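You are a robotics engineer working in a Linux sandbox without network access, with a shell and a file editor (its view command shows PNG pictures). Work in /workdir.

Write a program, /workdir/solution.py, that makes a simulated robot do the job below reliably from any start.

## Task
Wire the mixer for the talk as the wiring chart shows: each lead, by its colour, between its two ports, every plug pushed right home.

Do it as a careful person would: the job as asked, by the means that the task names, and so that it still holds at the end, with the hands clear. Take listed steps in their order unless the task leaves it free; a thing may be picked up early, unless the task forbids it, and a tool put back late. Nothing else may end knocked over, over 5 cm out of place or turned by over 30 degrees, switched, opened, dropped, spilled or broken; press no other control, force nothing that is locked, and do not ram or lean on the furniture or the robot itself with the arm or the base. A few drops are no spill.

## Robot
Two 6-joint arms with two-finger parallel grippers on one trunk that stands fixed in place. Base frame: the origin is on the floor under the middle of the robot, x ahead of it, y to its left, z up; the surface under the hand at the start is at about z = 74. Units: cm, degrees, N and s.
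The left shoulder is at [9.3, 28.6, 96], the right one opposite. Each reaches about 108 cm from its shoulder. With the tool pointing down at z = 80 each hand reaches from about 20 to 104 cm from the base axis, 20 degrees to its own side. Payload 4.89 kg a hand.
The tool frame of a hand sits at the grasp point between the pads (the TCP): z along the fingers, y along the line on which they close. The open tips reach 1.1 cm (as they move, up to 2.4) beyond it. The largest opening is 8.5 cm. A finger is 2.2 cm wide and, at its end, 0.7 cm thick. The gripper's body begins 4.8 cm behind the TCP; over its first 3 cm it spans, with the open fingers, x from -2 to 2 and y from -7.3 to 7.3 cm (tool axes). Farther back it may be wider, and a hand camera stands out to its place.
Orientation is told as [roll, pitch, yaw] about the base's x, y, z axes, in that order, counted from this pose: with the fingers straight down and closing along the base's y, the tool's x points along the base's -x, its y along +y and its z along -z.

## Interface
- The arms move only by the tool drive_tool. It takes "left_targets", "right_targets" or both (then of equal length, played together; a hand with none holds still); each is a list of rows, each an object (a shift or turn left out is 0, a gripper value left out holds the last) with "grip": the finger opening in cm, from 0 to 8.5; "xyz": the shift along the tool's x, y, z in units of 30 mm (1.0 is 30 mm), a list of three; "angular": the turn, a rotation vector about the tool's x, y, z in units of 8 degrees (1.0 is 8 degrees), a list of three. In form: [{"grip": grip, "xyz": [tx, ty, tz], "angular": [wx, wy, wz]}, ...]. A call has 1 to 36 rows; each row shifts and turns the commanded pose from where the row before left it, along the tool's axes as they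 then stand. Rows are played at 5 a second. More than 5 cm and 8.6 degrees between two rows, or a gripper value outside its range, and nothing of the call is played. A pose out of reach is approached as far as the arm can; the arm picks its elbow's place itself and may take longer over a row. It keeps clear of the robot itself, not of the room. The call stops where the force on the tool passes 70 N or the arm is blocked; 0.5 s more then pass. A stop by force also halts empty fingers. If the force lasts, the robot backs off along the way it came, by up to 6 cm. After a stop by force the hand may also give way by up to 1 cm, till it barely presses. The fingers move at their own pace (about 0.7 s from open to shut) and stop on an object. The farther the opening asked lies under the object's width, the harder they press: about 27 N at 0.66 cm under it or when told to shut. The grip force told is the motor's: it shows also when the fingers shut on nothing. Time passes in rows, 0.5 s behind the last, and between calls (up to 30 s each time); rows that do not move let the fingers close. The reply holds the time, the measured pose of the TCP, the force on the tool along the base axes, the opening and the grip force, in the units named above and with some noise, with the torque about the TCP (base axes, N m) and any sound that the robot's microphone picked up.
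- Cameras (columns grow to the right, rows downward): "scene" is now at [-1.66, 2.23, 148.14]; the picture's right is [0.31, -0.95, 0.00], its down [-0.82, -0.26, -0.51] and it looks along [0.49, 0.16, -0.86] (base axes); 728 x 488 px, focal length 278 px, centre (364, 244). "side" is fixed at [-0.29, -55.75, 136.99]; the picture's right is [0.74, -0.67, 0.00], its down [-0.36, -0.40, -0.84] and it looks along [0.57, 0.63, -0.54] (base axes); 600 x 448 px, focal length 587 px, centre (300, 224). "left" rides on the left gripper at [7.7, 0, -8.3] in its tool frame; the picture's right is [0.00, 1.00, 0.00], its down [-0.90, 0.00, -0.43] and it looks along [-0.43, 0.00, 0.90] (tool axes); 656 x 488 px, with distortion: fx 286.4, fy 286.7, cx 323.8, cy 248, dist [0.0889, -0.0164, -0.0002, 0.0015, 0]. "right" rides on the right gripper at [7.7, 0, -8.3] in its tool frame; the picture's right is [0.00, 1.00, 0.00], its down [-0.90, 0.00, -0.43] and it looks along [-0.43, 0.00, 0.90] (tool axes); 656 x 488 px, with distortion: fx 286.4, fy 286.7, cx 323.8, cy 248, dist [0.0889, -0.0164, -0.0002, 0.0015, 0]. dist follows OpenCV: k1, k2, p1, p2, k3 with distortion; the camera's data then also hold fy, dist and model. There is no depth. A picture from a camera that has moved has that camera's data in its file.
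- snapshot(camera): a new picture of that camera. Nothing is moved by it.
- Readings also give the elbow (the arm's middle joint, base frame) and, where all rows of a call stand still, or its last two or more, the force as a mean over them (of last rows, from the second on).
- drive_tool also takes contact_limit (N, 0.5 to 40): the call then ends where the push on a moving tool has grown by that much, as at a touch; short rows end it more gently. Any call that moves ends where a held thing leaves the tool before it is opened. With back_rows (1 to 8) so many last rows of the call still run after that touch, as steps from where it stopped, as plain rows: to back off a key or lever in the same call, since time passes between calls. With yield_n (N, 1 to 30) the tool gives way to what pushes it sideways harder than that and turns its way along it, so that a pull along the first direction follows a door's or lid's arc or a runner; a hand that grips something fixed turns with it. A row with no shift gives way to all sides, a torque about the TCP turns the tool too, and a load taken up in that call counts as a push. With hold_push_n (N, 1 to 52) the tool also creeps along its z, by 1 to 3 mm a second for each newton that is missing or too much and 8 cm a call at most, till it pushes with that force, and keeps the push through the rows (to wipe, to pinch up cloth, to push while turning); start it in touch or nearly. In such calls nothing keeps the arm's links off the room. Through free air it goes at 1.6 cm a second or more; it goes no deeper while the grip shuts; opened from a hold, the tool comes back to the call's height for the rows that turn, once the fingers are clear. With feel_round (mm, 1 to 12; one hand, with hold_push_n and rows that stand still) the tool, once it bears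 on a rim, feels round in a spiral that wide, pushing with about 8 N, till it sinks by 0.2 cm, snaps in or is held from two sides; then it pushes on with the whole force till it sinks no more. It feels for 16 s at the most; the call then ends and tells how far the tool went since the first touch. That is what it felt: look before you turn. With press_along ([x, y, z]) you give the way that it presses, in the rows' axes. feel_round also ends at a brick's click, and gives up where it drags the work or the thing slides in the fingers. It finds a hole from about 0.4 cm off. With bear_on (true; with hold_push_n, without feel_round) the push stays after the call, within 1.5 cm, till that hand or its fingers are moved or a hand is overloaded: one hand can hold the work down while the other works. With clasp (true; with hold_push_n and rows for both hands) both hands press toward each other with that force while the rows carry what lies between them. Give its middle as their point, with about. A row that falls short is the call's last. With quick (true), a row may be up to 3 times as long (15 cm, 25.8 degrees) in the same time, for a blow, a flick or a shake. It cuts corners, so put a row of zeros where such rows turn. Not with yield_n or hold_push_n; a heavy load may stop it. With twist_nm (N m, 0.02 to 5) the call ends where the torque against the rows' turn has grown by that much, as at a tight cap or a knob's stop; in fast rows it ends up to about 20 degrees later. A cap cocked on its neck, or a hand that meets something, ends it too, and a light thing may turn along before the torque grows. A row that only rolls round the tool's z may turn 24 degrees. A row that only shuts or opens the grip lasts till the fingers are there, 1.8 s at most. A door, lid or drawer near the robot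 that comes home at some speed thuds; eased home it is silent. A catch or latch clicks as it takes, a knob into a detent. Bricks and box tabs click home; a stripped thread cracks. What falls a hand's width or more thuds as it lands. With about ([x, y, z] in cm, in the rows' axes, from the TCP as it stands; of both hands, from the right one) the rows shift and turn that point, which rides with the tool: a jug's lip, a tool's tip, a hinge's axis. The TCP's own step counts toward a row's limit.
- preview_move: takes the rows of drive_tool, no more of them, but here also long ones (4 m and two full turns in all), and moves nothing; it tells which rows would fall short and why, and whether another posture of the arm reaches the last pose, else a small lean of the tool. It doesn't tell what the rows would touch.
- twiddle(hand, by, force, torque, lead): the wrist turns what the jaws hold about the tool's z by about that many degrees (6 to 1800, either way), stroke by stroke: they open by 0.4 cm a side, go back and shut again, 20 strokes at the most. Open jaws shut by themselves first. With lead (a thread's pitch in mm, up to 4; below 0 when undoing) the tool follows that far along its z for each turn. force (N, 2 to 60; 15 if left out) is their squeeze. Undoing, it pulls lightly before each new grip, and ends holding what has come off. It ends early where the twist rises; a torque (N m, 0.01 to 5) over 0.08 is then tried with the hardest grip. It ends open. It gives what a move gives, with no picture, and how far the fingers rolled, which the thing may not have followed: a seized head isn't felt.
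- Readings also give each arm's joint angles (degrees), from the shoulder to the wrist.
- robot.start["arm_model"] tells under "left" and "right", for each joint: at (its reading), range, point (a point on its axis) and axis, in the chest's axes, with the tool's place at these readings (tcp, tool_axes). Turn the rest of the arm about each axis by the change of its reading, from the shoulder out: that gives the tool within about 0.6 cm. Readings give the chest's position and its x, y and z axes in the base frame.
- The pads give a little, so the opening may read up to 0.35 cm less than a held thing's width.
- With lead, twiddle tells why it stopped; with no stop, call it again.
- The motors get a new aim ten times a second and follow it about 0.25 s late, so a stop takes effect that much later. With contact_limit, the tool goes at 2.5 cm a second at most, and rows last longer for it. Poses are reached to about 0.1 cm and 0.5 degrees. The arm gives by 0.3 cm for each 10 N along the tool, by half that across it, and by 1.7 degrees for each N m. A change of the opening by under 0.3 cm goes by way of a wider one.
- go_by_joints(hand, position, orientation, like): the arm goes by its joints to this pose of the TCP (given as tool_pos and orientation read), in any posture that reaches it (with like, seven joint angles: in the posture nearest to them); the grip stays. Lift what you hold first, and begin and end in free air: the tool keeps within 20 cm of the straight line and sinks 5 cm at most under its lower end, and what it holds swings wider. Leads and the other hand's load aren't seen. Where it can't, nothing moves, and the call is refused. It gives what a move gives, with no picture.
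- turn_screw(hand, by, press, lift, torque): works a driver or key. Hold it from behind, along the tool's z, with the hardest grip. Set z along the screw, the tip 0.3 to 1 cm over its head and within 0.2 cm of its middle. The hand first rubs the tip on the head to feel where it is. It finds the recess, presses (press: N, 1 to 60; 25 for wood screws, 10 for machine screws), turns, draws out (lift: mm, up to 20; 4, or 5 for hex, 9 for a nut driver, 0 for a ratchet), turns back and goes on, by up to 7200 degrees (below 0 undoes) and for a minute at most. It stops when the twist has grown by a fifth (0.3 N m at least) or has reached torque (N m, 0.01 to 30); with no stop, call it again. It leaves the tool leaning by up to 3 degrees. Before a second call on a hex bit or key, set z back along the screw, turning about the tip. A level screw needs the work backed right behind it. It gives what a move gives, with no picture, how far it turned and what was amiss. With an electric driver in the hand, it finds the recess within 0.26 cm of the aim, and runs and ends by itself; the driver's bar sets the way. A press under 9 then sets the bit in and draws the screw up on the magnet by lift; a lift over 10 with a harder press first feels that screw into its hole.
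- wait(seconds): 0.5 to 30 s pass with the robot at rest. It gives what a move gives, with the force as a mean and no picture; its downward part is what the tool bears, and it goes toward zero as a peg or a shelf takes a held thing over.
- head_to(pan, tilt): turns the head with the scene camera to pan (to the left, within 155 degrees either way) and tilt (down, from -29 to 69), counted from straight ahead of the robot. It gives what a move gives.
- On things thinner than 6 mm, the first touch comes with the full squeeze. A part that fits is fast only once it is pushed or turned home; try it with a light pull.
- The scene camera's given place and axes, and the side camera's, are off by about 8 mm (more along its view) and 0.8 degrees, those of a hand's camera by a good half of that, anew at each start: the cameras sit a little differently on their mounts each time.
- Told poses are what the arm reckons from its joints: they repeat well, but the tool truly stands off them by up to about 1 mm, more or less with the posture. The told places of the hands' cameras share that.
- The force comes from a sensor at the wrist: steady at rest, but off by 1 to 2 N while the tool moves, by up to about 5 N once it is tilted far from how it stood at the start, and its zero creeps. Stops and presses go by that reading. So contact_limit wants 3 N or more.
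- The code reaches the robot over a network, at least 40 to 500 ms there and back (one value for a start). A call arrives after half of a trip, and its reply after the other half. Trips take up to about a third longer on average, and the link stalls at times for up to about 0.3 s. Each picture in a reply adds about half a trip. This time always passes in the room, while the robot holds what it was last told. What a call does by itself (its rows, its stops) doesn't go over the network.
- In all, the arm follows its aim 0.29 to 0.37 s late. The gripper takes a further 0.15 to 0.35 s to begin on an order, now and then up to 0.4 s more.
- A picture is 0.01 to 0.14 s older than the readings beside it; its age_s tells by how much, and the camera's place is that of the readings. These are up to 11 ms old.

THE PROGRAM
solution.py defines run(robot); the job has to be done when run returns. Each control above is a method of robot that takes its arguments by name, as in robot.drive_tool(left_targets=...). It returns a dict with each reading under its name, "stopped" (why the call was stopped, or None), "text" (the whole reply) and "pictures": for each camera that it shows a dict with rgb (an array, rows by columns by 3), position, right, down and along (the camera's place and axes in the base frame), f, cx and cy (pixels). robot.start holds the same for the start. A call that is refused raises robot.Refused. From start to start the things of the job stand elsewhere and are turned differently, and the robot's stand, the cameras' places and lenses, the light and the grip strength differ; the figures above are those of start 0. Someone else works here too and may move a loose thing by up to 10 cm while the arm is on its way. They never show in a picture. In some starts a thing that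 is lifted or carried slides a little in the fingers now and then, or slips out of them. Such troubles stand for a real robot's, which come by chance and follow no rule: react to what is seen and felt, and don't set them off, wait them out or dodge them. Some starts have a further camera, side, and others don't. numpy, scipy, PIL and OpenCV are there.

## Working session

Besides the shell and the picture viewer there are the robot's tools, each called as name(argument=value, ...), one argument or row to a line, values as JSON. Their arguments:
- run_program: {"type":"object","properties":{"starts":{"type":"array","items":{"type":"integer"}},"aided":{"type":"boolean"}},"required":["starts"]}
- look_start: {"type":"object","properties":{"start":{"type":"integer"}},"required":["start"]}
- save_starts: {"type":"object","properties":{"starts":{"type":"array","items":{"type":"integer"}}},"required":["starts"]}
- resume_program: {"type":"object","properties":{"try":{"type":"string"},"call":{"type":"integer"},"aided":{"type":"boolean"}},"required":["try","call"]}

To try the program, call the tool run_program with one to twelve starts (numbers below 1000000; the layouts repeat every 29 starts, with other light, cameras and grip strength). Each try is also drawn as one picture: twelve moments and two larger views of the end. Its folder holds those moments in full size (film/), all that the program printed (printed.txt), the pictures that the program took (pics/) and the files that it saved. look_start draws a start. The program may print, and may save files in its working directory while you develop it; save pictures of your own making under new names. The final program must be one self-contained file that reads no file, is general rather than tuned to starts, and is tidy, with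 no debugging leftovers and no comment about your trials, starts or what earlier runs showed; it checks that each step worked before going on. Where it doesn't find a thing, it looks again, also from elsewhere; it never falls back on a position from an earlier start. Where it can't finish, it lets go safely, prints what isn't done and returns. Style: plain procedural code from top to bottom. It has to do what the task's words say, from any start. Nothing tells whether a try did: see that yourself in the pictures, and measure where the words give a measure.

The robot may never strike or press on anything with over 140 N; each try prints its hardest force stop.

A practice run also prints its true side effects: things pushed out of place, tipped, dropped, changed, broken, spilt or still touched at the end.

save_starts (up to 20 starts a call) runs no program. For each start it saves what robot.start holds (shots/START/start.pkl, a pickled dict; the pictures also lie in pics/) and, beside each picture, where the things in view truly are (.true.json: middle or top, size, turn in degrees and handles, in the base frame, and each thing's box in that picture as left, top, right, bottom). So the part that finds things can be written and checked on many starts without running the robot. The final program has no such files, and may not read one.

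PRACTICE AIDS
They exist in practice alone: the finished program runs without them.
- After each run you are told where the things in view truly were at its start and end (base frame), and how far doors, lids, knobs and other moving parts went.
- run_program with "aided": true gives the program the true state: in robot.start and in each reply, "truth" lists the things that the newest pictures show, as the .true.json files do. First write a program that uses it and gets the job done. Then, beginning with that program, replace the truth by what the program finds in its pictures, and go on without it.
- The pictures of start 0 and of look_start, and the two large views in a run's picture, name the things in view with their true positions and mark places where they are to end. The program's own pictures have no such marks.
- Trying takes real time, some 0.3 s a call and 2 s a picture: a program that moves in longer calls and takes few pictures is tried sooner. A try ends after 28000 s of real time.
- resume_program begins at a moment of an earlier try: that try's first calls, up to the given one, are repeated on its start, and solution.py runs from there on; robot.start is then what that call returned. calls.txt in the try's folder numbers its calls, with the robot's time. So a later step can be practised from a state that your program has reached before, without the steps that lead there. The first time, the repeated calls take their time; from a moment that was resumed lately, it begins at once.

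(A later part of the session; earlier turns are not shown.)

```bash
cd /workdir && cat src/40_grasp.py src/45_inhand.py src/90_dev.py tmp/run2.py
```

```text
# ---------------------------------------------------------------- picking up and laying down

def grip_opening(colour):
    return 2 * RADIUS[colour] + 0.7


def grasp_stance(desk, hand, plug, flip=0.0, tilt=TILT, roll=0.0, along=GRASP_AT):
    """The stance with the fingertips on the table and the pads on either side of a lying plug."""
    axes = tool_axes(plug.yaw + flip, tilt, roll)
    tips = [(x, y * (grip_opening(plug.colour) / 2 + 0.7), FINGERTIP) for x in (-PAD, PAD) for y in (-1, 1)]
    drop = -min(tips @ axes[2]) - RADIUS[plug.colour]
    axis_point = np.r_[plug.centre[:2], desk.table + RADIUS[plug.colour]] + along * ahead(plug.yaw)
    return at(hand, axis_point + axes[:, 2] * drop / axes[2, 2], plug.yaw + flip, tilt, roll)


def holding(desk, hand, plug, grasp):
    """How a lying plug sits in a hand at that stance: the middle of its barrel and its axis, in the tool's axes."""
    axes = tool_axes(*grasp[3:])
    centre = np.r_[plug.centre[:2], desk.table + RADIUS[plug.colour]]
    return SimpleNamespace(hand=hand, colour=plug.colour, centre=(centre - grasp[:3]) @ axes * [1, 0, 1],
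                           axis=ahead(plug.yaw) @ axes, turn=wrap(grasp[3] - plug.yaw), lean=grasp[4:])


def stance_for(hold, centre, yaw):
    """The stance that puts the barrel of a held plug at centre, pointing along yaw."""
    axes = tool_axes(yaw + hold.turn, *hold.lean)
    return at(hold.hand, centre - axes @ hold.centre, yaw + hold.turn, *hold.lean)


def plug_outline(hold):
    return [hold.centre + np.outer(np.linspace(-BARREL / 2, BARREL / 2 + PIN[hold.colour], 6), hold.axis)]


def can_take(desk, hand, grasp, colour, room=0.25):
    """Whether a hand can come straight down to a grasp, and leave it."""
    route = [shifted(grasp, 9 * UP), grasp]
    return within_reach(hand, route) and clearance(desk, route, grip_opening(colour) + 0.3) > room


def can_plug(desk, hand, colour, device):
    centre, yaw = socket(desk, colour, device)
    return all(within_reach(hand, [at(hand, centre - back * ahead(yaw) + height * UP, yaw)])
               for back, height in ((1, 2), (7, 2), (7, 13)))


def pad_clutter(table, plug, along):
    """How much of other leads lies where the fingers would come down."""
    return clutter(table, plug, along - PAD - 0.3, along + PAD + 0.1,
                   RADIUS[plug.colour] + 0.25, grip_opening(plug.colour) / 2 + 0.8)


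def lies_clean(table, plug):
    """Whether a plug lies flat and has room for the fingers: no other lead is under, over or next to it."""
    radius = RADIUS[plug.colour]
    crossing = clutter(table, plug, -BARREL / 2 - BOOT, BARREL / 2, radius + 0.25, radius + 0.6)
    return crossing < 0.12 and pad_clutter(table, plug, GRASP_AT) < 0.12


def any_grasps(desk, table, plug):
    """The grasps that will do for shifting a plug, the best first."""
    ways = []
    for along in (GRASP_AT, 0.6, -1.0, 1.3, -1.5):
        mess = pad_clutter(table, plug, along)
        for hand, flip, roll in product(HANDS, (0, 180), (0, 6, -6, 11, -11, 15, -15, 19, -19, 24, -24)):
            cost = 10 * mess + 2 * abs(along - GRASP_AT) + (roll / 9) ** 2 + flip / 180 + (hand != desk.hand)
            ways.append((cost, hand, flip, roll, along))
    for cost, hand, flip, roll, along in sorted(ways):
        grasp = grasp_stance(desk, hand, plug, flip, 0.0, roll, along)
        if can_take(desk, hand, grasp, plug.colour):
            yield hand, grasp


def touch_down(desk, hand, goal):
    """Lower a hand onto the table at goal, or onto whatever lies there; tells how far above goal that is."""
    if not move(desk, hand, shifted(goal, 1.6 * UP), step=0.5, contact_limit=5.0):
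        move(desk, hand, shifted(goal, 1.3 * UP), shifted(goal, -0.4 * UP), step=0.13, contact_limit=3.0)
    return stance(desk, hand)[2] - goal[2]


def held(desk, hold):
    return abs(desk.reading[hold.hand + '_gripper_width'] - 2 * RADIUS[hold.colour]) < 0.25


def pick_up(desk, hand, plug, grasp):
    """Shut the fingers on a lying plug; gives how it is held."""
    travel(desk, hand, shifted(grasp, 9 * UP), grip_opening(plug.colour))
    move(desk, hand, shifted(grasp, 4.5 * UP))
    above = touch_down(desk, hand, grasp)
    move(desk, hand, shifted(stance(desk, hand), 0.06 * UP))
    if above > 0.7:
        raise Trouble(f'the fingers came down on something at the {plug.colour} plug')
    width = set_grip(desk, hand, 0.0)
    hold = holding(desk, hand, plug, shifted(stance(desk, hand), (grasp[2] + above - stance(desk, hand)[2]) * 0 * UP))
    hold.above = above
    note('pick', plug.colour, hand, grasp, 'above', above, 'width', width, 'F', force(desk, hand), 'hold', hold.centre)
    desk.hold = hold
    if not held(desk, hold):
        raise Trouble(f'the fingers did not shut on the {plug.colour} plug alone')
    return hold


def carry(desk, hold, goal, height=8.0):
    """Take a held plug to a stance without straining its lead."""
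    hand = hold.hand
    route = find_route(desk, hand, stance(desk, hand), goal, 2 * RADIUS[hold.colour], height, plug_outline(hold))
    if route is None:
        raise Trouble(f'found no way for the {hold.colour} plug')
    stopped = move(desk, hand, *route[1:], step=2.0, contact_limit=5.0)
    if not held(desk, hold):
        raise Trouble(f'the {hold.colour} plug slipped out of the fingers')
    if stopped or np.linalg.norm(stance(desk, hand)[:3] - goal[:3]) > 1.5:
        raise Trouble(f'the {hold.colour} lead is caught')


def lay_down(desk, hold, centre, yaw):
    """Put a held plug on the table and let go of it."""
    goal = stance_for(hold, np.r_[centre[:2], desk.table + RADIUS[hold.colour]], yaw)
    carry(desk, hold, shifted(goal, 3 * UP), 6.0)
    touch_down(desk, hold.hand, goal)
    let_go(desk)


def let_go(desk):
    """Open the working hand a little and lift it clear."""
    hand = desk.hand
    move(desk, hand, shifted(stance(desk, hand), 0.1 * UP))
    set_grip(desk, hand, desk.reading[hand + '_gripper_width'] + 1.0)
    desk.hold = None
    move(desk, hand, shifted(stance(desk, hand), 6 * UP), step=2.0)


def free_spot(desk, table, plug, hold, device):
    """A place and heading near a plug where it would lie clean, and from where a hand could plug it in."""
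    spots = [(np.hypot(x, y) + abs(turn) / 12 + 0.5 * max(-x, 0), x, y, turn)
             for x, y, turn in product(np.arange(-12, 12.1, 1.5), np.arange(-15, 15.1, 1.5), (0, 25, -25, 60, -60, 100, -100))]
    best = (np.inf, None)
    for cost, x, y, turn in sorted(spots):
        if cost > best[0]:
            break
        spot = SimpleNamespace(colour=plug.colour, yaw=plug.yaw + turn,
                               centre=plug.centre + x * ahead(plug.yaw) + y * beside(plug.yaw))
        cost += 6 * clutter(table, spot, -3.5, 2.5, 0.0, 2.4) + 2 * clutter(table, spot, 2.5, 5.0, 0.0, 1.0)
        if cost < best[0] and can_take(desk, hold.hand, stance_for(hold, spot.centre, spot.yaw), plug.colour, 1.0) and any(
                can_plug(desk, hand, plug.colour, device) and
                can_take(desk, hand, grasp_stance(desk, hand, spot), plug.colour, 1.5) for hand in HANDS):
            best = (cost, spot)
    return best[1]


def shift_plug(desk, table, plug, device):
    """Move a plug that lies badly to where it can be taken properly."""
    for (hand, grasp), _ in zip(any_grasps(desk, table, plug), range(8)):
        spot = free_spot(desk, table, plug, holding(desk, hand, plug, grasp), device)
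        if spot:
            note('shift', plug.colour, plug.centre, plug.yaw, 'to', spot.centre, spot.yaw)
            hold = pick_up(desk, hand, plug, grasp)
            back_out(desk, table, plug, hold)
            lay_down(desk, hold, spot.centre, spot.yaw)
            return spot
    raise Trouble(f'the {plug.colour} plug lies out of reach of the fingers')


def back_out(desk, table, plug, hold):
    """Draw a plug that was just taken out from under any lead that crosses its pin."""
    tip = BARREL / 2 + PIN[plug.colour]
    if clutter(table, plug, BARREL / 2 + 0.3, tip + 0.2, 0.45, 0.9) > 0.12:
        start = stance(desk, hold.hand)
        route = [shifted(start, 0.3 * UP), shifted(start, 0.5 * UP - (PIN[plug.colour] + 0.8) * ahead(plug.yaw))]
        if clearance(desk, route, 2 * RADIUS[plug.colour]) > 0.2:
            move(desk, hold.hand, *route, step=0.5, contact_limit=5.0)


def take_plug(desk, plug, device):
    """Get a plug into the hand that will plug it in, level and pointing the way the hand does."""
    colour = plug.colour
    for attempt in range(4):
        middle = (plug.centre[1] + socket(desk, colour, device)[0][1]) / 2
        hands = [hand for hand in sorted(HANDS, key=lambda hand: -HANDS[hand] * middle) if can_plug(desk, hand, colour, device)]
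        plug, table = inspect_plug(desk, hands[0], plug)
        note('inspect', colour, plug.centre, plug.yaw, plug.score, 'clean', lies_clean(table, plug), pad_clutter(table, plug, GRASP_AT))
        for hand in hands:
            grasp = grasp_stance(desk, hand, plug)
            if can_take(desk, hand, grasp, colour) and (lies_clean(table, plug) or attempt > 1):
                hold = pick_up(desk, hand, plug, grasp)
                look(desk, hand)
                back_out(desk, table, plug, hold)
                return hold
        plug = shift_plug(desk, table, plug, device)
    raise Trouble(f'the {colour} plug would not lie where it can be taken')


# ---------------------------------------------------------------- seeing a held plug

def arc_points(hand_at, centre, axis, along, radius, angles):
    """Points on the upper side of a circle round a held plug's axis, in the base frame."""
    axes = tool_axes(*hand_at[3:])
    side = np.array([0.0, 1.0, 0.0])
    ring = np.outer(np.cos(angles), np.cross(axis, side)) + np.outer(np.sin(angles), side)
    return hand_at[:3] + (centre[..., None, :] + along * axis + radius * ring) @ axes.T


def pitched(axis, angle):
    """A held plug's axis with its tip raised by an angle."""
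    return Rotation.from_rotvec([0.0, -angle, 0.0], degrees=True).apply(axis)


def measure_hold(desk, hold, view):
    """Correct the place and pitch of a held plug, from its barrel's front rim and the foot of its boot."""
    hand_at, rgb, radius = stance(desk, hold.hand), view['image'], RADIUS[hold.colour]
    shade = rgb[..., 2] - 0.7 * rgb[..., 0] if hold.colour == 'white' else tint(rgb, hold.colour)
    shade = np.maximum(shade, 0) / (rgb.max(-1) + 25)
    along, across = np.meshgrid(np.arange(-1.3, 1.3, 0.02), np.arange(-0.3, 0.3, 0.02))
    centres = hold.centre + along[..., None] * hold.axis + across[..., None] * [0.0, 1.0, 0.0]
    angles = np.linspace(-1.3, 1.3, 15)
    marks = ((BARREL / 2 - 0.05, radius - 0.02, 1), (-BARREL / 2, 0.58 * radius, -1))
    seen, clear = [], []
    for end, size, sign in marks:
        inner, outer = (sample(view, arc_points(hand_at, centres, hold.axis, end + gap, size + gap, angles), shade)
                        for gap in (-0.09, 0.09))
        edge = cv2.GaussianBlur(np.sqrt(np.maximum(sign * (inner - outer), 0)).mean(-1), (0, 0), 1.5) ** 2
        best = centres[np.unravel_index(edge.argmax(), edge.shape)]
        seen.append(project(view, arc_points(hand_at, best, hold.axis, end, size, [0.0]))[0])
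        clear.append(edge.max())

    def misses(change):
        centre, axis = hold.centre + change[0] * hold.axis + [0.0, change[1], change[2]], pitched(hold.axis, change[3])
        model = [project(view, arc_points(hand_at, centre, axis, end, size, [0.0]))[0] for end, size, _ in marks]
        return np.r_[np.ravel(np.subtract(model, seen)) / 0.7, change / [0.2, 0.2, 0.2, 3.0]]

    raw = -misses(np.zeros(4))[:4] * 0.7
    change = least_squares(misses, np.zeros(4)).x
    return raw, np.array(clear), change


# ---- dev only
import pickle as _pickle, time as _time
_LOG = []
_DESK = []
def _fmt(a):
    if isinstance(a, (np.ndarray, float, np.floating)): return str(np.round(a, 2).tolist())
    return str(a)
def note(*a):
    t = _DESK[0].reading.get('clock', 0) if _DESK else 0
    with open('notes.txt', 'a') as f: f.write(f'[{t:.0f}s #{_N[0]}] ' + ' '.join(_fmt(x) for x in a) + '\n')
_N = [0]
class _Spy:
    def __init__(self, robot): self._r = robot
    def __getattr__(self, k):
        v = getattr(self._r, k)
        if k in ('drive_tool', 'snapshot', 'wait', 'preview_move', 'head_to', 'go_by_joints'):
            def f(*a, **kw):
                r = v(*a, **kw); _N[0] += 1
                if k == 'snapshot':
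                    cam = kw['camera']; d = _DESK[0]
                    _LOG.append(dict(n=_N[0], cam=cam, pic={q: w for q, w in r['pictures'][cam].items() if q != 'rgb'}, truth=r.get('truth'), mount=d.mounts.get(cam), table=d.table,
                                     ports={q: (w.centre.copy(), w.yaw) for q, w in d.ports.items() if w}, seated=set(d.seated), reading={q: w for q, w in d.reading.items() if q not in ('pictures', 'arm_model', 'truth')}))
                    _pickle.dump(_LOG, open('log.pkl', 'wb'))
                else:
                    with open('replies.txt', 'a') as fh: fh.write(f'#{_N[0]} {k} ' + str({q: (w if 'targets' not in q else len(w)) for q, w in kw.items()}) + ' ' + r['text'].replace('\n', ' | ') + '\n')
                return r
            return f
        return v
def new_desk(robot):
    desk = SimpleNamespace(robot=_Spy(robot), reading=robot.start, hand=None, table=74.0, ports={}, seated=set(), port_levels={}, mounts={hand: np.zeros(6) for hand in HANDS})
    _DESK.append(desk)
    return desk


def truth_of(desk, name):
    for t in desk.reading.get('truth') or []:
        if t['name'] == name: return t['centre']

def plug_in(desk, hold, device):
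    hand, colour = hold.hand, hold.colour
    for side in (2.25, -2.25, 6.75, -6.75):
        centre, yaw = socket(desk, colour, device)
        carry(desk, hold, stance_for(hold, centre - 6.5 * ahead(yaw) + side * beside(yaw) + 11 * UP, yaw))
        moved = update_port(desk, hand, look(desk, hand), colour, device)
        if moved is not None and moved < 1.5:
            break
    else:
        raise Trouble('port not seen')
    centre, yaw = socket(desk, colour, device)
    centre[2] = desk.table + PORT_HEIGHT
    home = stance_for(hold, centre - BARREL / 2 * ahead(yaw), yaw)
    ready = shifted(home, -(PIN[colour] + 0.8) * ahead(yaw))
    move(desk, hand, shifted(ready, -ahead(yaw)), step=2.0, contact_limit=5.0)
    move(desk, hand, ready)
    f0 = force(desk, hand)
    look(desk, hand)
    depth = -(PIN[colour] + 0.8)
    line = []
    for i in range(45):
        drive(desk, hand, [{'xyz': (0.2 * ahead(yaw) @ tool_axes(*home[3:]) / 3).tolist()}])
        d = stance(desk, hand)[:3] - home[:3]; f = force(desk, hand) - f0
        line.append(f"{d @ ahead(yaw):.2f}:{-f @ ahead(yaw):.0f}({f @ beside(yaw):.0f},{f[2]:.0f})" + ('SNAP' if 'snap' in desk.reading['text'] else ''))
        if -f @ ahead(yaw) > 22 or d @ ahead(yaw) > 3:
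            break
    note(colour, device, ' '.join(line))
    move(desk, hand, stance(desk, hand))
    for i in range(8):
        if -(force(desk, hand) - f0) @ ahead(yaw) < 4: break
        drive(desk, hand, [{'xyz': (-0.15 * ahead(yaw) @ tool_axes(*home[3:]) / 3).tolist()}])
    desk.ports[device].centre = desk.ports[device].centre + max(d @ ahead(yaw), 0) * ahead(yaw)
    set_grip(desk, hand, 2 * RADIUS[colour] + 1.2)
    desk.seated.add((colour, device))
    move(desk, hand, shifted(stance(desk, hand), 7 * UP - 2 * ahead(yaw)), step=2.0)


def run(robot):
    desk = new_desk(robot)
    for hand in HANDS:
        start = stance(desk, hand)
        move(desk, hand, shifted(start, max(desk.table + 33 - start[2], 0) * UP))
        desk.hand = hand
        park(desk)
    views = find_devices(desk)
    for hand in ('right', 'left'):
        calibrate(desk, hand, views[hand] + tour_ports(desk, hand))
    jobs = [(c, c) for c in ('yellow', 'red', 'blue')] + [(c, 'mixer') for c in ('yellow', 'red', 'blue')] + [('white', 'white'), ('green', 'green'), ('green', 'mixer'), ('white', 'mixer')]
    for colour, device in jobs:
        side = 1 if colour in ('yellow', 'red', 'blue') else -1
        try:
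            if device == 'mixer':
                plug = search_plugs(desk, 'right', colour, -side, 1)[0]
            else:
                plug = max(search_plugs(desk, 'left', colour, -side, 2), key=lambda p: side * p.centre[1])
            hold = take_plug(desk, plug, device)
            plug_in(desk, hold, device)
        except Trouble as trouble:
            note('TROUBLE', colour, device, trouble)
            let_go(desk)
    park(desk)
```

View /workdir/start0/pics/000_scene.png

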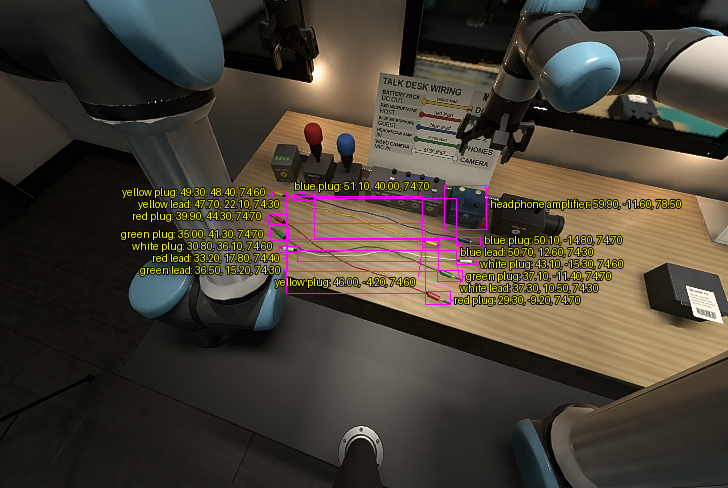

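```bash
cd /workdir && cat runs/008_start59/notes.txt | cut -c1-420; cat tmp/lib.py tmp/show.py; cat tmp/t10.py
```

```text
[58s #28] calibrate right [0.08, 0.2, -0.51] [0.05, -0.27, -0.01] z 78.32 n {'mixer': 41, 'yellow': 2, 'red': 2, 'blue': 4, 'green': 7, 'white': 5} res 0.08 0.4
[58s #28] {'mixer': ([58.69, -1.36], -8.7), 'yellow': ([59.23, 39.73], 6.5), 'red': ([60.42, 29.56], -4.5), 'blue': ([57.91, 17.65], -3.5), 'green': ([60.95, -21.91], 0.0), 'white': ([58.28, -35.08], 1.5)}
[87s #45] calibrate left [-0.19, 0.63, 1.35] [0.03, 0.32, -0.23] z 78.18 n {'mixer': 37, 'yellow': 4, 'red': 4, 'blue': 7, 'green': 3, 'white': 0} res 0.13 0.45
[87s #45] {'mixer': ([58.67, -1.56], -8.8), 'yellow': ([59.29, 39.56], 6.0), 'red': ([60.47, 29.37], -4.5), 'blue': ([57.96, 17.47], -3.5), 'green': ([60.86, -22.08], 0.0), 'white': ([58.28, -35.08], 1.5)}
[94s #49] search yellow [([49.2, -21.0], -96, 1.19), ([51.0, 30.9], 88, 1.05)]
[99s #51] inspect yellow [51.03, 31.11, 74.58] 88.5 1.1100000143051147 clean True 0.0
[110s #57] pick yellow left [51.0, 30.25, 76.62, 88.5, 15.0, 0.0] above 0.01 width 1.12 F [0.1, 0.3, 0.4] hold [-0.29, 0.0, 2.36]
[119s #60] port yellow yellow [59.29, 39.54, 78.18] 6.5 moved [-0.0, -0.02, 0.0]
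[146s #85] yellow yellow -1.63:-0(-1,0) -1.43:0(-0,0) -1.23:0(-0,0) -1.03:0(-0,-0) -0.83:-0(-1,0) -0.65:2(-1,2) -0.54:3(-1,3) -0.39:6(-1,3) -0.27:9(1,4) -0.19:12(2,4) 0.16:9(0,3)SNAP 0.20:12(2,4) 0.44:13(-1,8) 0.64:9(-0,0) 0.99:5(-1,-2) 1.15:7(-0,1) 1.36:7(-1,1) 1.57:6(-1,0) 1.69:11(1,2) 1.71:14(-0,2) 1.74:20(2,4) 1.80:25(4,5)
[162s #97] search red [([40.2, -22.4], -88, 1.14), ([40.1, 29.7], 82, 1.12)]
[166s #99] inspect red [40.07, 29.69, 74.58] 82.5 1.1399999856948853 clean True 0.0
[177s #105] pick red left [39.96, 28.88, 76.62, 82.5, 15.0, 0.0] above -0.0 width 1.4 F [0.2, 0.2, -0.1] hold [-0.28, -0.0, 2.17]
[187s #108] port red red [60.45, 29.36, 78.18] -5.0 moved [-0.01, -0.01, 0.0]
[219s #138] red red -3.60:-0(-0,0) -3.45:-0(-0,0) -3.22:-0(0,0) -3.02:-0(-0,0) -2.90:0(0,0) -2.67:0(-0,0) -2.50:1(1,2) -2.31:1(1,3) -2.12:1(2,4) -1.93:2(2,4) -1.77:3(2,4) -1.53:3(1,4) -1.40:3(1,4) -1.20:3(2,4) -1.04:5(2,5) -0.98:8(1,6) -0.88:11(2,6) -0.58:9(2,5) -0.38:9(3,5) -0.21:9(3,5) -0.02:10(2,5) 0.18:10(3,5)SNAP 0.19:17(2,6) 0.20:20(2,7) 0.49:18(1,5) 0.58:22(1,6) 0.59:24(0,7)
[234s #150] search blue [([54.9, -20.3], -88, 1.11), ([54.2, 32.6], 88, 0.88)]
[238s #152] inspect blue [54.15, 32.61, 74.58] 91.5 0.8899999856948853 clean False 0.0
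[238s #152] shift blue [54.15, 32.61, 74.58] 91.5 to [49.62, 33.99, 74.58] 91.5
[251s #158] pick blue left [54.16, 32.31, 76.42, 91.5, 0.0, 0.0] above -0.01 width 1.37 F [0.3, 0.4, 0.9] hold [-0.34, -0.0, 1.84]
[266s #166] inspect blue [49.1, 34.06, 74.58] 94.5 1.0299999713897705 clean True 0.0
[278s #172] pick blue left [49.16, 33.24, 76.62, 94.5, 15.0, 0.0] above -0.01 width 1.44 F [0.0, 0.3, 1.3] hold [-0.22, -0.0, 2.15]
[288s #176] port blue blue [57.96, 17.46, 78.18] -4.0 moved [0.01, -0.01, 0.0]
[320s #206] blue blue -3.61:-1(0,-0) -3.38:-0(-0,0) -3.15:-0(-0,-1) -3.03:-0(0,0) -2.85:-0(1,0) -2.72:3(0,1) -2.70:8(1,0) -2.68:15(0,2) -2.55:15(0,1) -2.33:13(0,0) -1.97:9(-0,0) -1.81:10(-0,-1) -1.62:10(-0,1) -1.40:10(-1,2) -1.28:12(0,4) -1.01:12(1,3) -0.76:11(1,2) -0.59:10(0,1) -0.43:11(0,2) -0.21:11(-1,2) -0.08:11(0,3) 0.14:11(-1,2) 0.32:11(-1,2) 0.41:15(-2,2) 0.53:15(-3,1) 0.58:19(-4,-0) 0.63:23(-4,-1)
[331s #215] search yellow [([47.0, -1.8], -82, 1.04)]
[335s #217] inspect yellow [47.12, -2.16, 74.58] -81.0 1.1100000143051147 clean False 1.1399999856948853
[335s #217] shift yellow [47.12, -2.16, 74.58] -81.0 to [51.56, -1.46, 74.58] -81.0
[344s #222] TROUBLE yellow mixer the fingers came down on something at the yellow plug
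[351s #227] search red [([39.7, -10.6], -106, 1.2)]
[361s #230] inspect red [39.6, -10.89, 74.58] -106.5 1.2200000286102295 clean True 0.0
[372s #236] pick red right [39.84, -10.11, 76.62, -106.5, 15.0, 0.0] above -0.01 width 1.4 F [-1.0, -0.1, 0.6] hold [-0.27, 0.0, 2.18]
[385s #239] port red mixer [59.36, 3.06, 78.32] -8.5 moved [-0.0, 0.18, 0.14]
[417s #270] red mixer -3.53:0(1,0) -3.35:0(-0,0) -3.12:0(0,0) -2.93:0(-0,0) -2.73:-0(-0,-1) -2.65:2(-1,0) -2.42:2(-2,2) -2.21:2(-2,3) -2.02:1(-2,3) -1.87:2(-2,3) -1.65:4(-4,3) -1.47:3(-4,3) -1.22:3(-3,2) -1.07:4(-4,2) -0.94:7(-5,3) -0.87:9(-5,3) -0.78:12(-5,4) -0.55:10(-4,4) -0.32:10(-4,4) -0.11:10(-5,4) 0.07:10(-5,4) 0.24:12(-5,4)SNAP 0.24:16(-5,5) 0.35:19(-4,5) 0.57:17(-1,3) 0.70:19(-1,2) 0.80:22(1,2) 0.80:27(-2,4)
[430s #281] search blue [([54.4, -20.4], -78, 1.15)]
[434s #283] inspect blue [54.35, -20.57, 74.58] -78.0 1.1799999475479126 clean True 0.0
[446s #289] pick blue right [54.18, -19.77, 76.62, -78.0, 15.0, 0.0] above -0.01 width 1.4 F [-1.6, -0.6, 0.6] hold [-0.25, -0.0, 2.17]
[458s #292] port blue mixer [59.07, -1.19, 78.32] -10.5 moved [-0.42, 0.32, 0.0]
[489s #320] blue mixer -3.59:1(0,-0) -3.49:1(-0,-1) -3.26:0(-1,-1) -3.03:1(-1,-0) -2.81:1(-1,-1) -2.64:1(-1,-0) -2.50:2(-3,-1) -2.31:2(-3,1) -2.06:1(-3,-1) -1.92:3(-3,2) -1.75:4(-3,1) -1.54:4(-4,3) -1.30:3(-3,1) -1.13:4(-3,0) -1.05:6(-3,1) -0.92:10(-4,4) -0.85:12(-3,4) -0.60:10(-3,3) -0.41:10(-4,2) -0.21:10(-4,4) -0.02:10(-4,2)SNAP 0.16:11(-4,3) 0.17:15(-4,2) 0.17:22(-5,5) 0.19:28(-5,6)
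[504s #332] search white [([52.2, -31.4], -90, 1.1), ([46.2, 20.9], 90, 1.03)]
[508s #334] inspect white [52.22, -31.48, 74.58] -91.5 1.1299999952316284 clean True 0.0
[508s #334] shift white [52.22, -31.48, 74.58] -91.5 to [49.22, -31.4, 74.58] -91.5
[521s #340] pick white right [52.02, -31.17, 76.58, -91.5, 0.0, 6.0] above -0.02 width 1.12 F [-0.1, 0.7, 1.0] hold [-0.27, -0.0, 2.13]
[535s #348] inspect white [49.28, -31.45, 74.58] -91.5 1.0800000429153442 clean True 0.0
[547s #354] pick white right [49.3, -30.59, 76.62, -91.5, 15.0, 0.0] above -0.02 width 1.12 F [-0.7, 0.4, 0.4] hold [-0.23, 0.0, 2.33]
[554s #357] port white white [58.26, -35.05, 78.32] 1.0 moved [-0.02, 0.03, 0.0]
[587s #388] white white -2.02:-1(0,0) -1.81:-1(-0,0) -1.61:-1(-0,0) -1.38:-0(-0,0) -1.20:-0(-0,0) -1.07:2(-2,1) -0.82:2(-2,1) -0.69:4(-3,3) -0.42:4(-2,3) -0.38:6(-2,4) -0.23:10(-4,4) -0.18:11(-3,4) 0.15:8(-4,5)SNAP 0.27:11(-2,4) 0.46:10(-0,4) 0.67:10(1,3) 0.99:6(0,1) 1.19:2(0,-5) 1.40:4(-0,-4) 1.60:7(0,1) 1.76:8(0,2) 1.96:8(0,4) 2.14:7(-0,2) 2.37:8(1,2) 2.62:6(-1,-1) 2.76:8(-0,2) 2.99:8(-1,2) 3.02:12(-1,-0)
[605s #401] search green [([34.2, -18.2], -94, 1.2), ([44.3, 32.2], 94, 0.91)]
[611s #404] inspect green [34.16, -18.54, 74.58] -94.5 1.190000057220459 clean True 0.0
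[623s #410] pick green right [34.22, -17.72, 76.62, -94.5, 15.0, 0.0] above -0.02 width 1.4 F [-0.7, -0.6, 0.8] hold [-0.29, -0.0, 2.17]
[634s #413] port green green [60.95, -21.87, 78.32] -0.5 moved [0.08, 0.22, 0.14]
[664s #441] green green -3.59:0(1,0) -3.40:0(-1,1) -3.18:0(-0,0) -3.02:1(0,1) -2.82:0(0,-0) -2.68:2(-0,1) -2.47:2(-1,1) -2.27:1(-2,2) -2.09:2(-2,3) -1.91:3(-3,4) -1.74:4(-3,4) -1.53:3(-3,3) -1.31:4(-2,3) -1.21:3(-2,3) -1.04:6(-3,4) -0.94:9(-3,5) -0.83:11(-3,5) -0.58:9(-1,3) -0.35:9(-2,4) -0.17:9(-3,5) -0.03:9(-2,4) 0.20:10(-2,4)SNAP 0.25:14(-2,6) 0.25:19(-3,7) 0.30:25(-5,7)
[676s #450] search green [([43.8, 23.6], 86, 1.08)]
[686s #453] inspect green [43.73, 23.67, 74.58] 87.0 1.1299999952316284 clean False 1.2100000381469727
[686s #453] shift green [43.73, 23.67, 74.58] 87.0 to [48.22, 23.43, 74.58] 87.0
[698s #459] pick green left [43.65, 22.17, 76.42, 87.0, 0.0, 0.0] above 0.37 width 1.4 F [-0.9, 0.6, 1.3] hold [-1.5, -0.0, 2.15]
[716s #468] inspect green [48.14, 23.43, 74.58] 84.0 1.1100000143051147 clean True 0.0
[727s #474] pick green left [48.05, 22.61, 76.62, 84.0, 15.0, 0.0] above -0.0 width 1.4 F [-0.3, 0.8, 0.9] hold [-0.23, 0.0, 2.17]
[741s #477] port green mixer [58.27, -5.82, 78.18] -10.5 moved [-0.17, -0.18, -0.14]
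[784s #519] green mixer -3.57:0(-0,-0) -3.44:0(-0,-0) -3.17:0(-0,-0) -3.02:0(0,0) -2.79:0(-0,-0) -2.61:-0(-0,-0) -2.39:1(1,1) -2.26:1(2,1) -2.07:1(2,2) -1.88:1(1,1) -1.73:4(2,2) -1.57:6(2,3) -1.32:4(3,3) -1.14:4(2,3) -1.05:7(2,4) -0.96:9(3,4) -0.84:12(3,4) -0.58:11(4,4) -0.36:11(2,3) -0.16:11(3,3) -0.02:11(3,3) 0.23:12(4,4)SNAP 0.24:15(3,4) 0.25:21(4,8) 0.46:21(3,7) 0.73:17(-1,5) 0.89:11(-4,-3) 1.09:20(-3,6) 1.28:19(
[796s #528] search white [([47.6, 10.1], 99, 1.21)]
[803s #531] inspect white [47.59, 10.47, 74.58] 99.0 1.1699999570846558 clean True 0.0
[816s #537] pick white right [47.73, 9.62, 76.62, 99.0, 15.0, 0.0] above 0.02 width 1.12 F [-0.5, 0.4, 1.1] hold [-0.27, -0.0, 2.31]
[827s #540] port white mixer [60.33, -10.94, 78.32] -2.0 moved [-0.14, -0.13, 0.14]
[853s #564] white mixer -2.01:-0(-1,0) -1.79:-0(-0,0) -1.59:-0(-1,0) -1.40:-0(-1,-0) -1.20:-1(-1,1) -0.99:-0(-1,0) -0.89:1(-2,0) -0.87:5(-3,1) -0.60:4(-4,2) -0.39:2(-4,2) -0.25:5(-4,3) -0.13:8(-5,4) -0.01:12(-7,4) 0.31:9(-5,3)SNAP 0.40:11(-6,4) 0.64:10(-5,3) 0.74:11(-7,3) 0.95:10(-8,2) 1.12:12(-8,2) 1.12:17(-8,4) 1.14:23(-8,4)
import glob, pickle, json, sys, time
for f in sorted(glob.glob('/workdir/src/[1-8]*.py')): exec(compile(open(f).read(), f, 'exec'))
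def save(f,im): cv2.imwrite(f,np.ascontiguousarray(im[:,:,::-1]) if im.ndim==3 else im)
def mkview(p, mount=np.zeros(6)):
    v=mounted(p,mount); v['image']=cv2.GaussianBlur(p['rgb'].astype(np.float32),(0,0),0.7); return v
def load(path):
    p=json.load(open(path[:-4]+'.json'))
    for k in ('position','right','down','along','dist'):
        if k in p: p[k]=np.array(p[k],float)
    p['rgb']=cv2.imread(path)[:,:,::-1].copy(); return p
def tile(ims,n):
    ims=list(ims)
    while len(ims)%n: ims.append(np.zeros_like(ims[0]))
    return np.vstack([np.hstack(ims[i:i+n]) for i in range(0,len(ims),n)])
def note(*a): print(' '.join(str(np.round(x,2).tolist()) if isinstance(x,(np.ndarray,float,np.floating)) else str(x) for x in a))
def load_log(d):
    L=pickle.load(open(d+'/log.pkl','rb'))
    F=sorted([f for f in glob.glob(d+'/pics/*.png') if '/000_' not in f],key=lambda f:int(f.split('/')[-1].split('_')[0]))[-len(L):]
    assert len(F)==len(L),(len(F),len(L))
    for e,f in zip(L,F):
        p=dict(e['pic']); p['rgb']=cv2.imread(f)[:,:,::-1].copy(); e['file']=f
        e['view']=mkview(p,e['mount'] if e['mount'] is not None else np.zeros(6))
    return L
def desk_of(e):
    return SimpleNamespace(table=e['table'],ports={k:SimpleNamespace(centre=v[0].copy(),yaw=v[1]) for k,v in e['ports'].items()},seated=set(e['seated']),port_levels={h:e['table']+4.2 for h in HANDS},mounts={h:np.zeros(6) for h in HANDS},hand=None,reading=e['reading'])
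def true_plugs(truth):
    out=[]
    for t in truth:
        if t['name'].endswith(' plug'):
            col=t['name'].split()[0]; c=np.array(t['centre'],float)
            lead=[l for l in truth if l['name']==col+' lead']
            if not lead or 'corners' not in lead[0]: continue
            E=np.array(lead[0]['corners'],float); e=E[np.linalg.norm(E-c,axis=1).argmin()]
            d=c-e; n=np.linalg.norm(d)
            if n>4.5: continue
            d/=n; out.append(SimpleNamespace(colour=col,centre=c-d*(PIN[col]-BOOT)/2,yaw=np.degrees(np.arctan2(d[1],d[0])),dz=d[2]))
    return out
exec(open('tmp/lib.py').read())
# show.py run ncols scale crop(u0,v0,u1,v1|-) call-numbers...
d=sys.argv[1]; L=pickle.load(open(d+'/log.pkl','rb')); n=int(sys.argv[2]); sc=float(sys.argv[3]); crop=sys.argv[4]
F=sorted([f for f in glob.glob(d+'/pics/*.png') if '/000_' not in f],key=lambda f:int(f.split('/')[-1].split('_')[0]))[-len(L):]
ims=[]
for a in sys.argv[5:]:
    i=min(range(len(L)),key=lambda i:abs(L[i]['n']-int(a)))
    im=cv2.imread(F[i])
    if crop!='-':
        u0,v0,u1,v1=map(int,crop.split(',')); im=im[v0:v1,u0:u1]
        im=(255*(im/255.)**0.65).astype(np.uint8)
    im=cv2.resize(im,None,fx=sc,fy=sc,interpolation=cv2.INTER_CUBIC if sc>1 else cv2.INTER_AREA)
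    cv2.putText(im,f"#{L[i]['n']} {L[i]['cam'][0]}",(4,16),0,.55,(0,255,255),1); ims.append(im)
cv2.imwrite('tmp/a.png',tile(ims,n))
exec(open('tmp/lib.py').read())
L=load_log('runs/008_start59')
cols=iter(np.repeat(['yellow','red','blue','red','blue','white','green','green','white'],3))
for e in L:
    r=e['reading']; h=e['cam']; w=r[h+'_gripper_width']
    if w>2: continue
    col=str(next(cols)); desk=desk_of(e); rad=RADIUS[col]
    hold=SimpleNamespace(hand=h,colour=col,centre=np.array([-0.15,0,2.12 if rad>.6 else 2.27]),axis=ahead(0)@tool_axes(0,15))
    raw,clear,ch=measure_hold(desk,hold,e['view'])
    print(e['n'],h[0],col,'raw',raw.round(1),'clear',clear.round(2),'change',ch.round(2),'tip up',round(-ch[2]*.97+np.radians(ch[3])*(1.65+PIN[col]),2))
```

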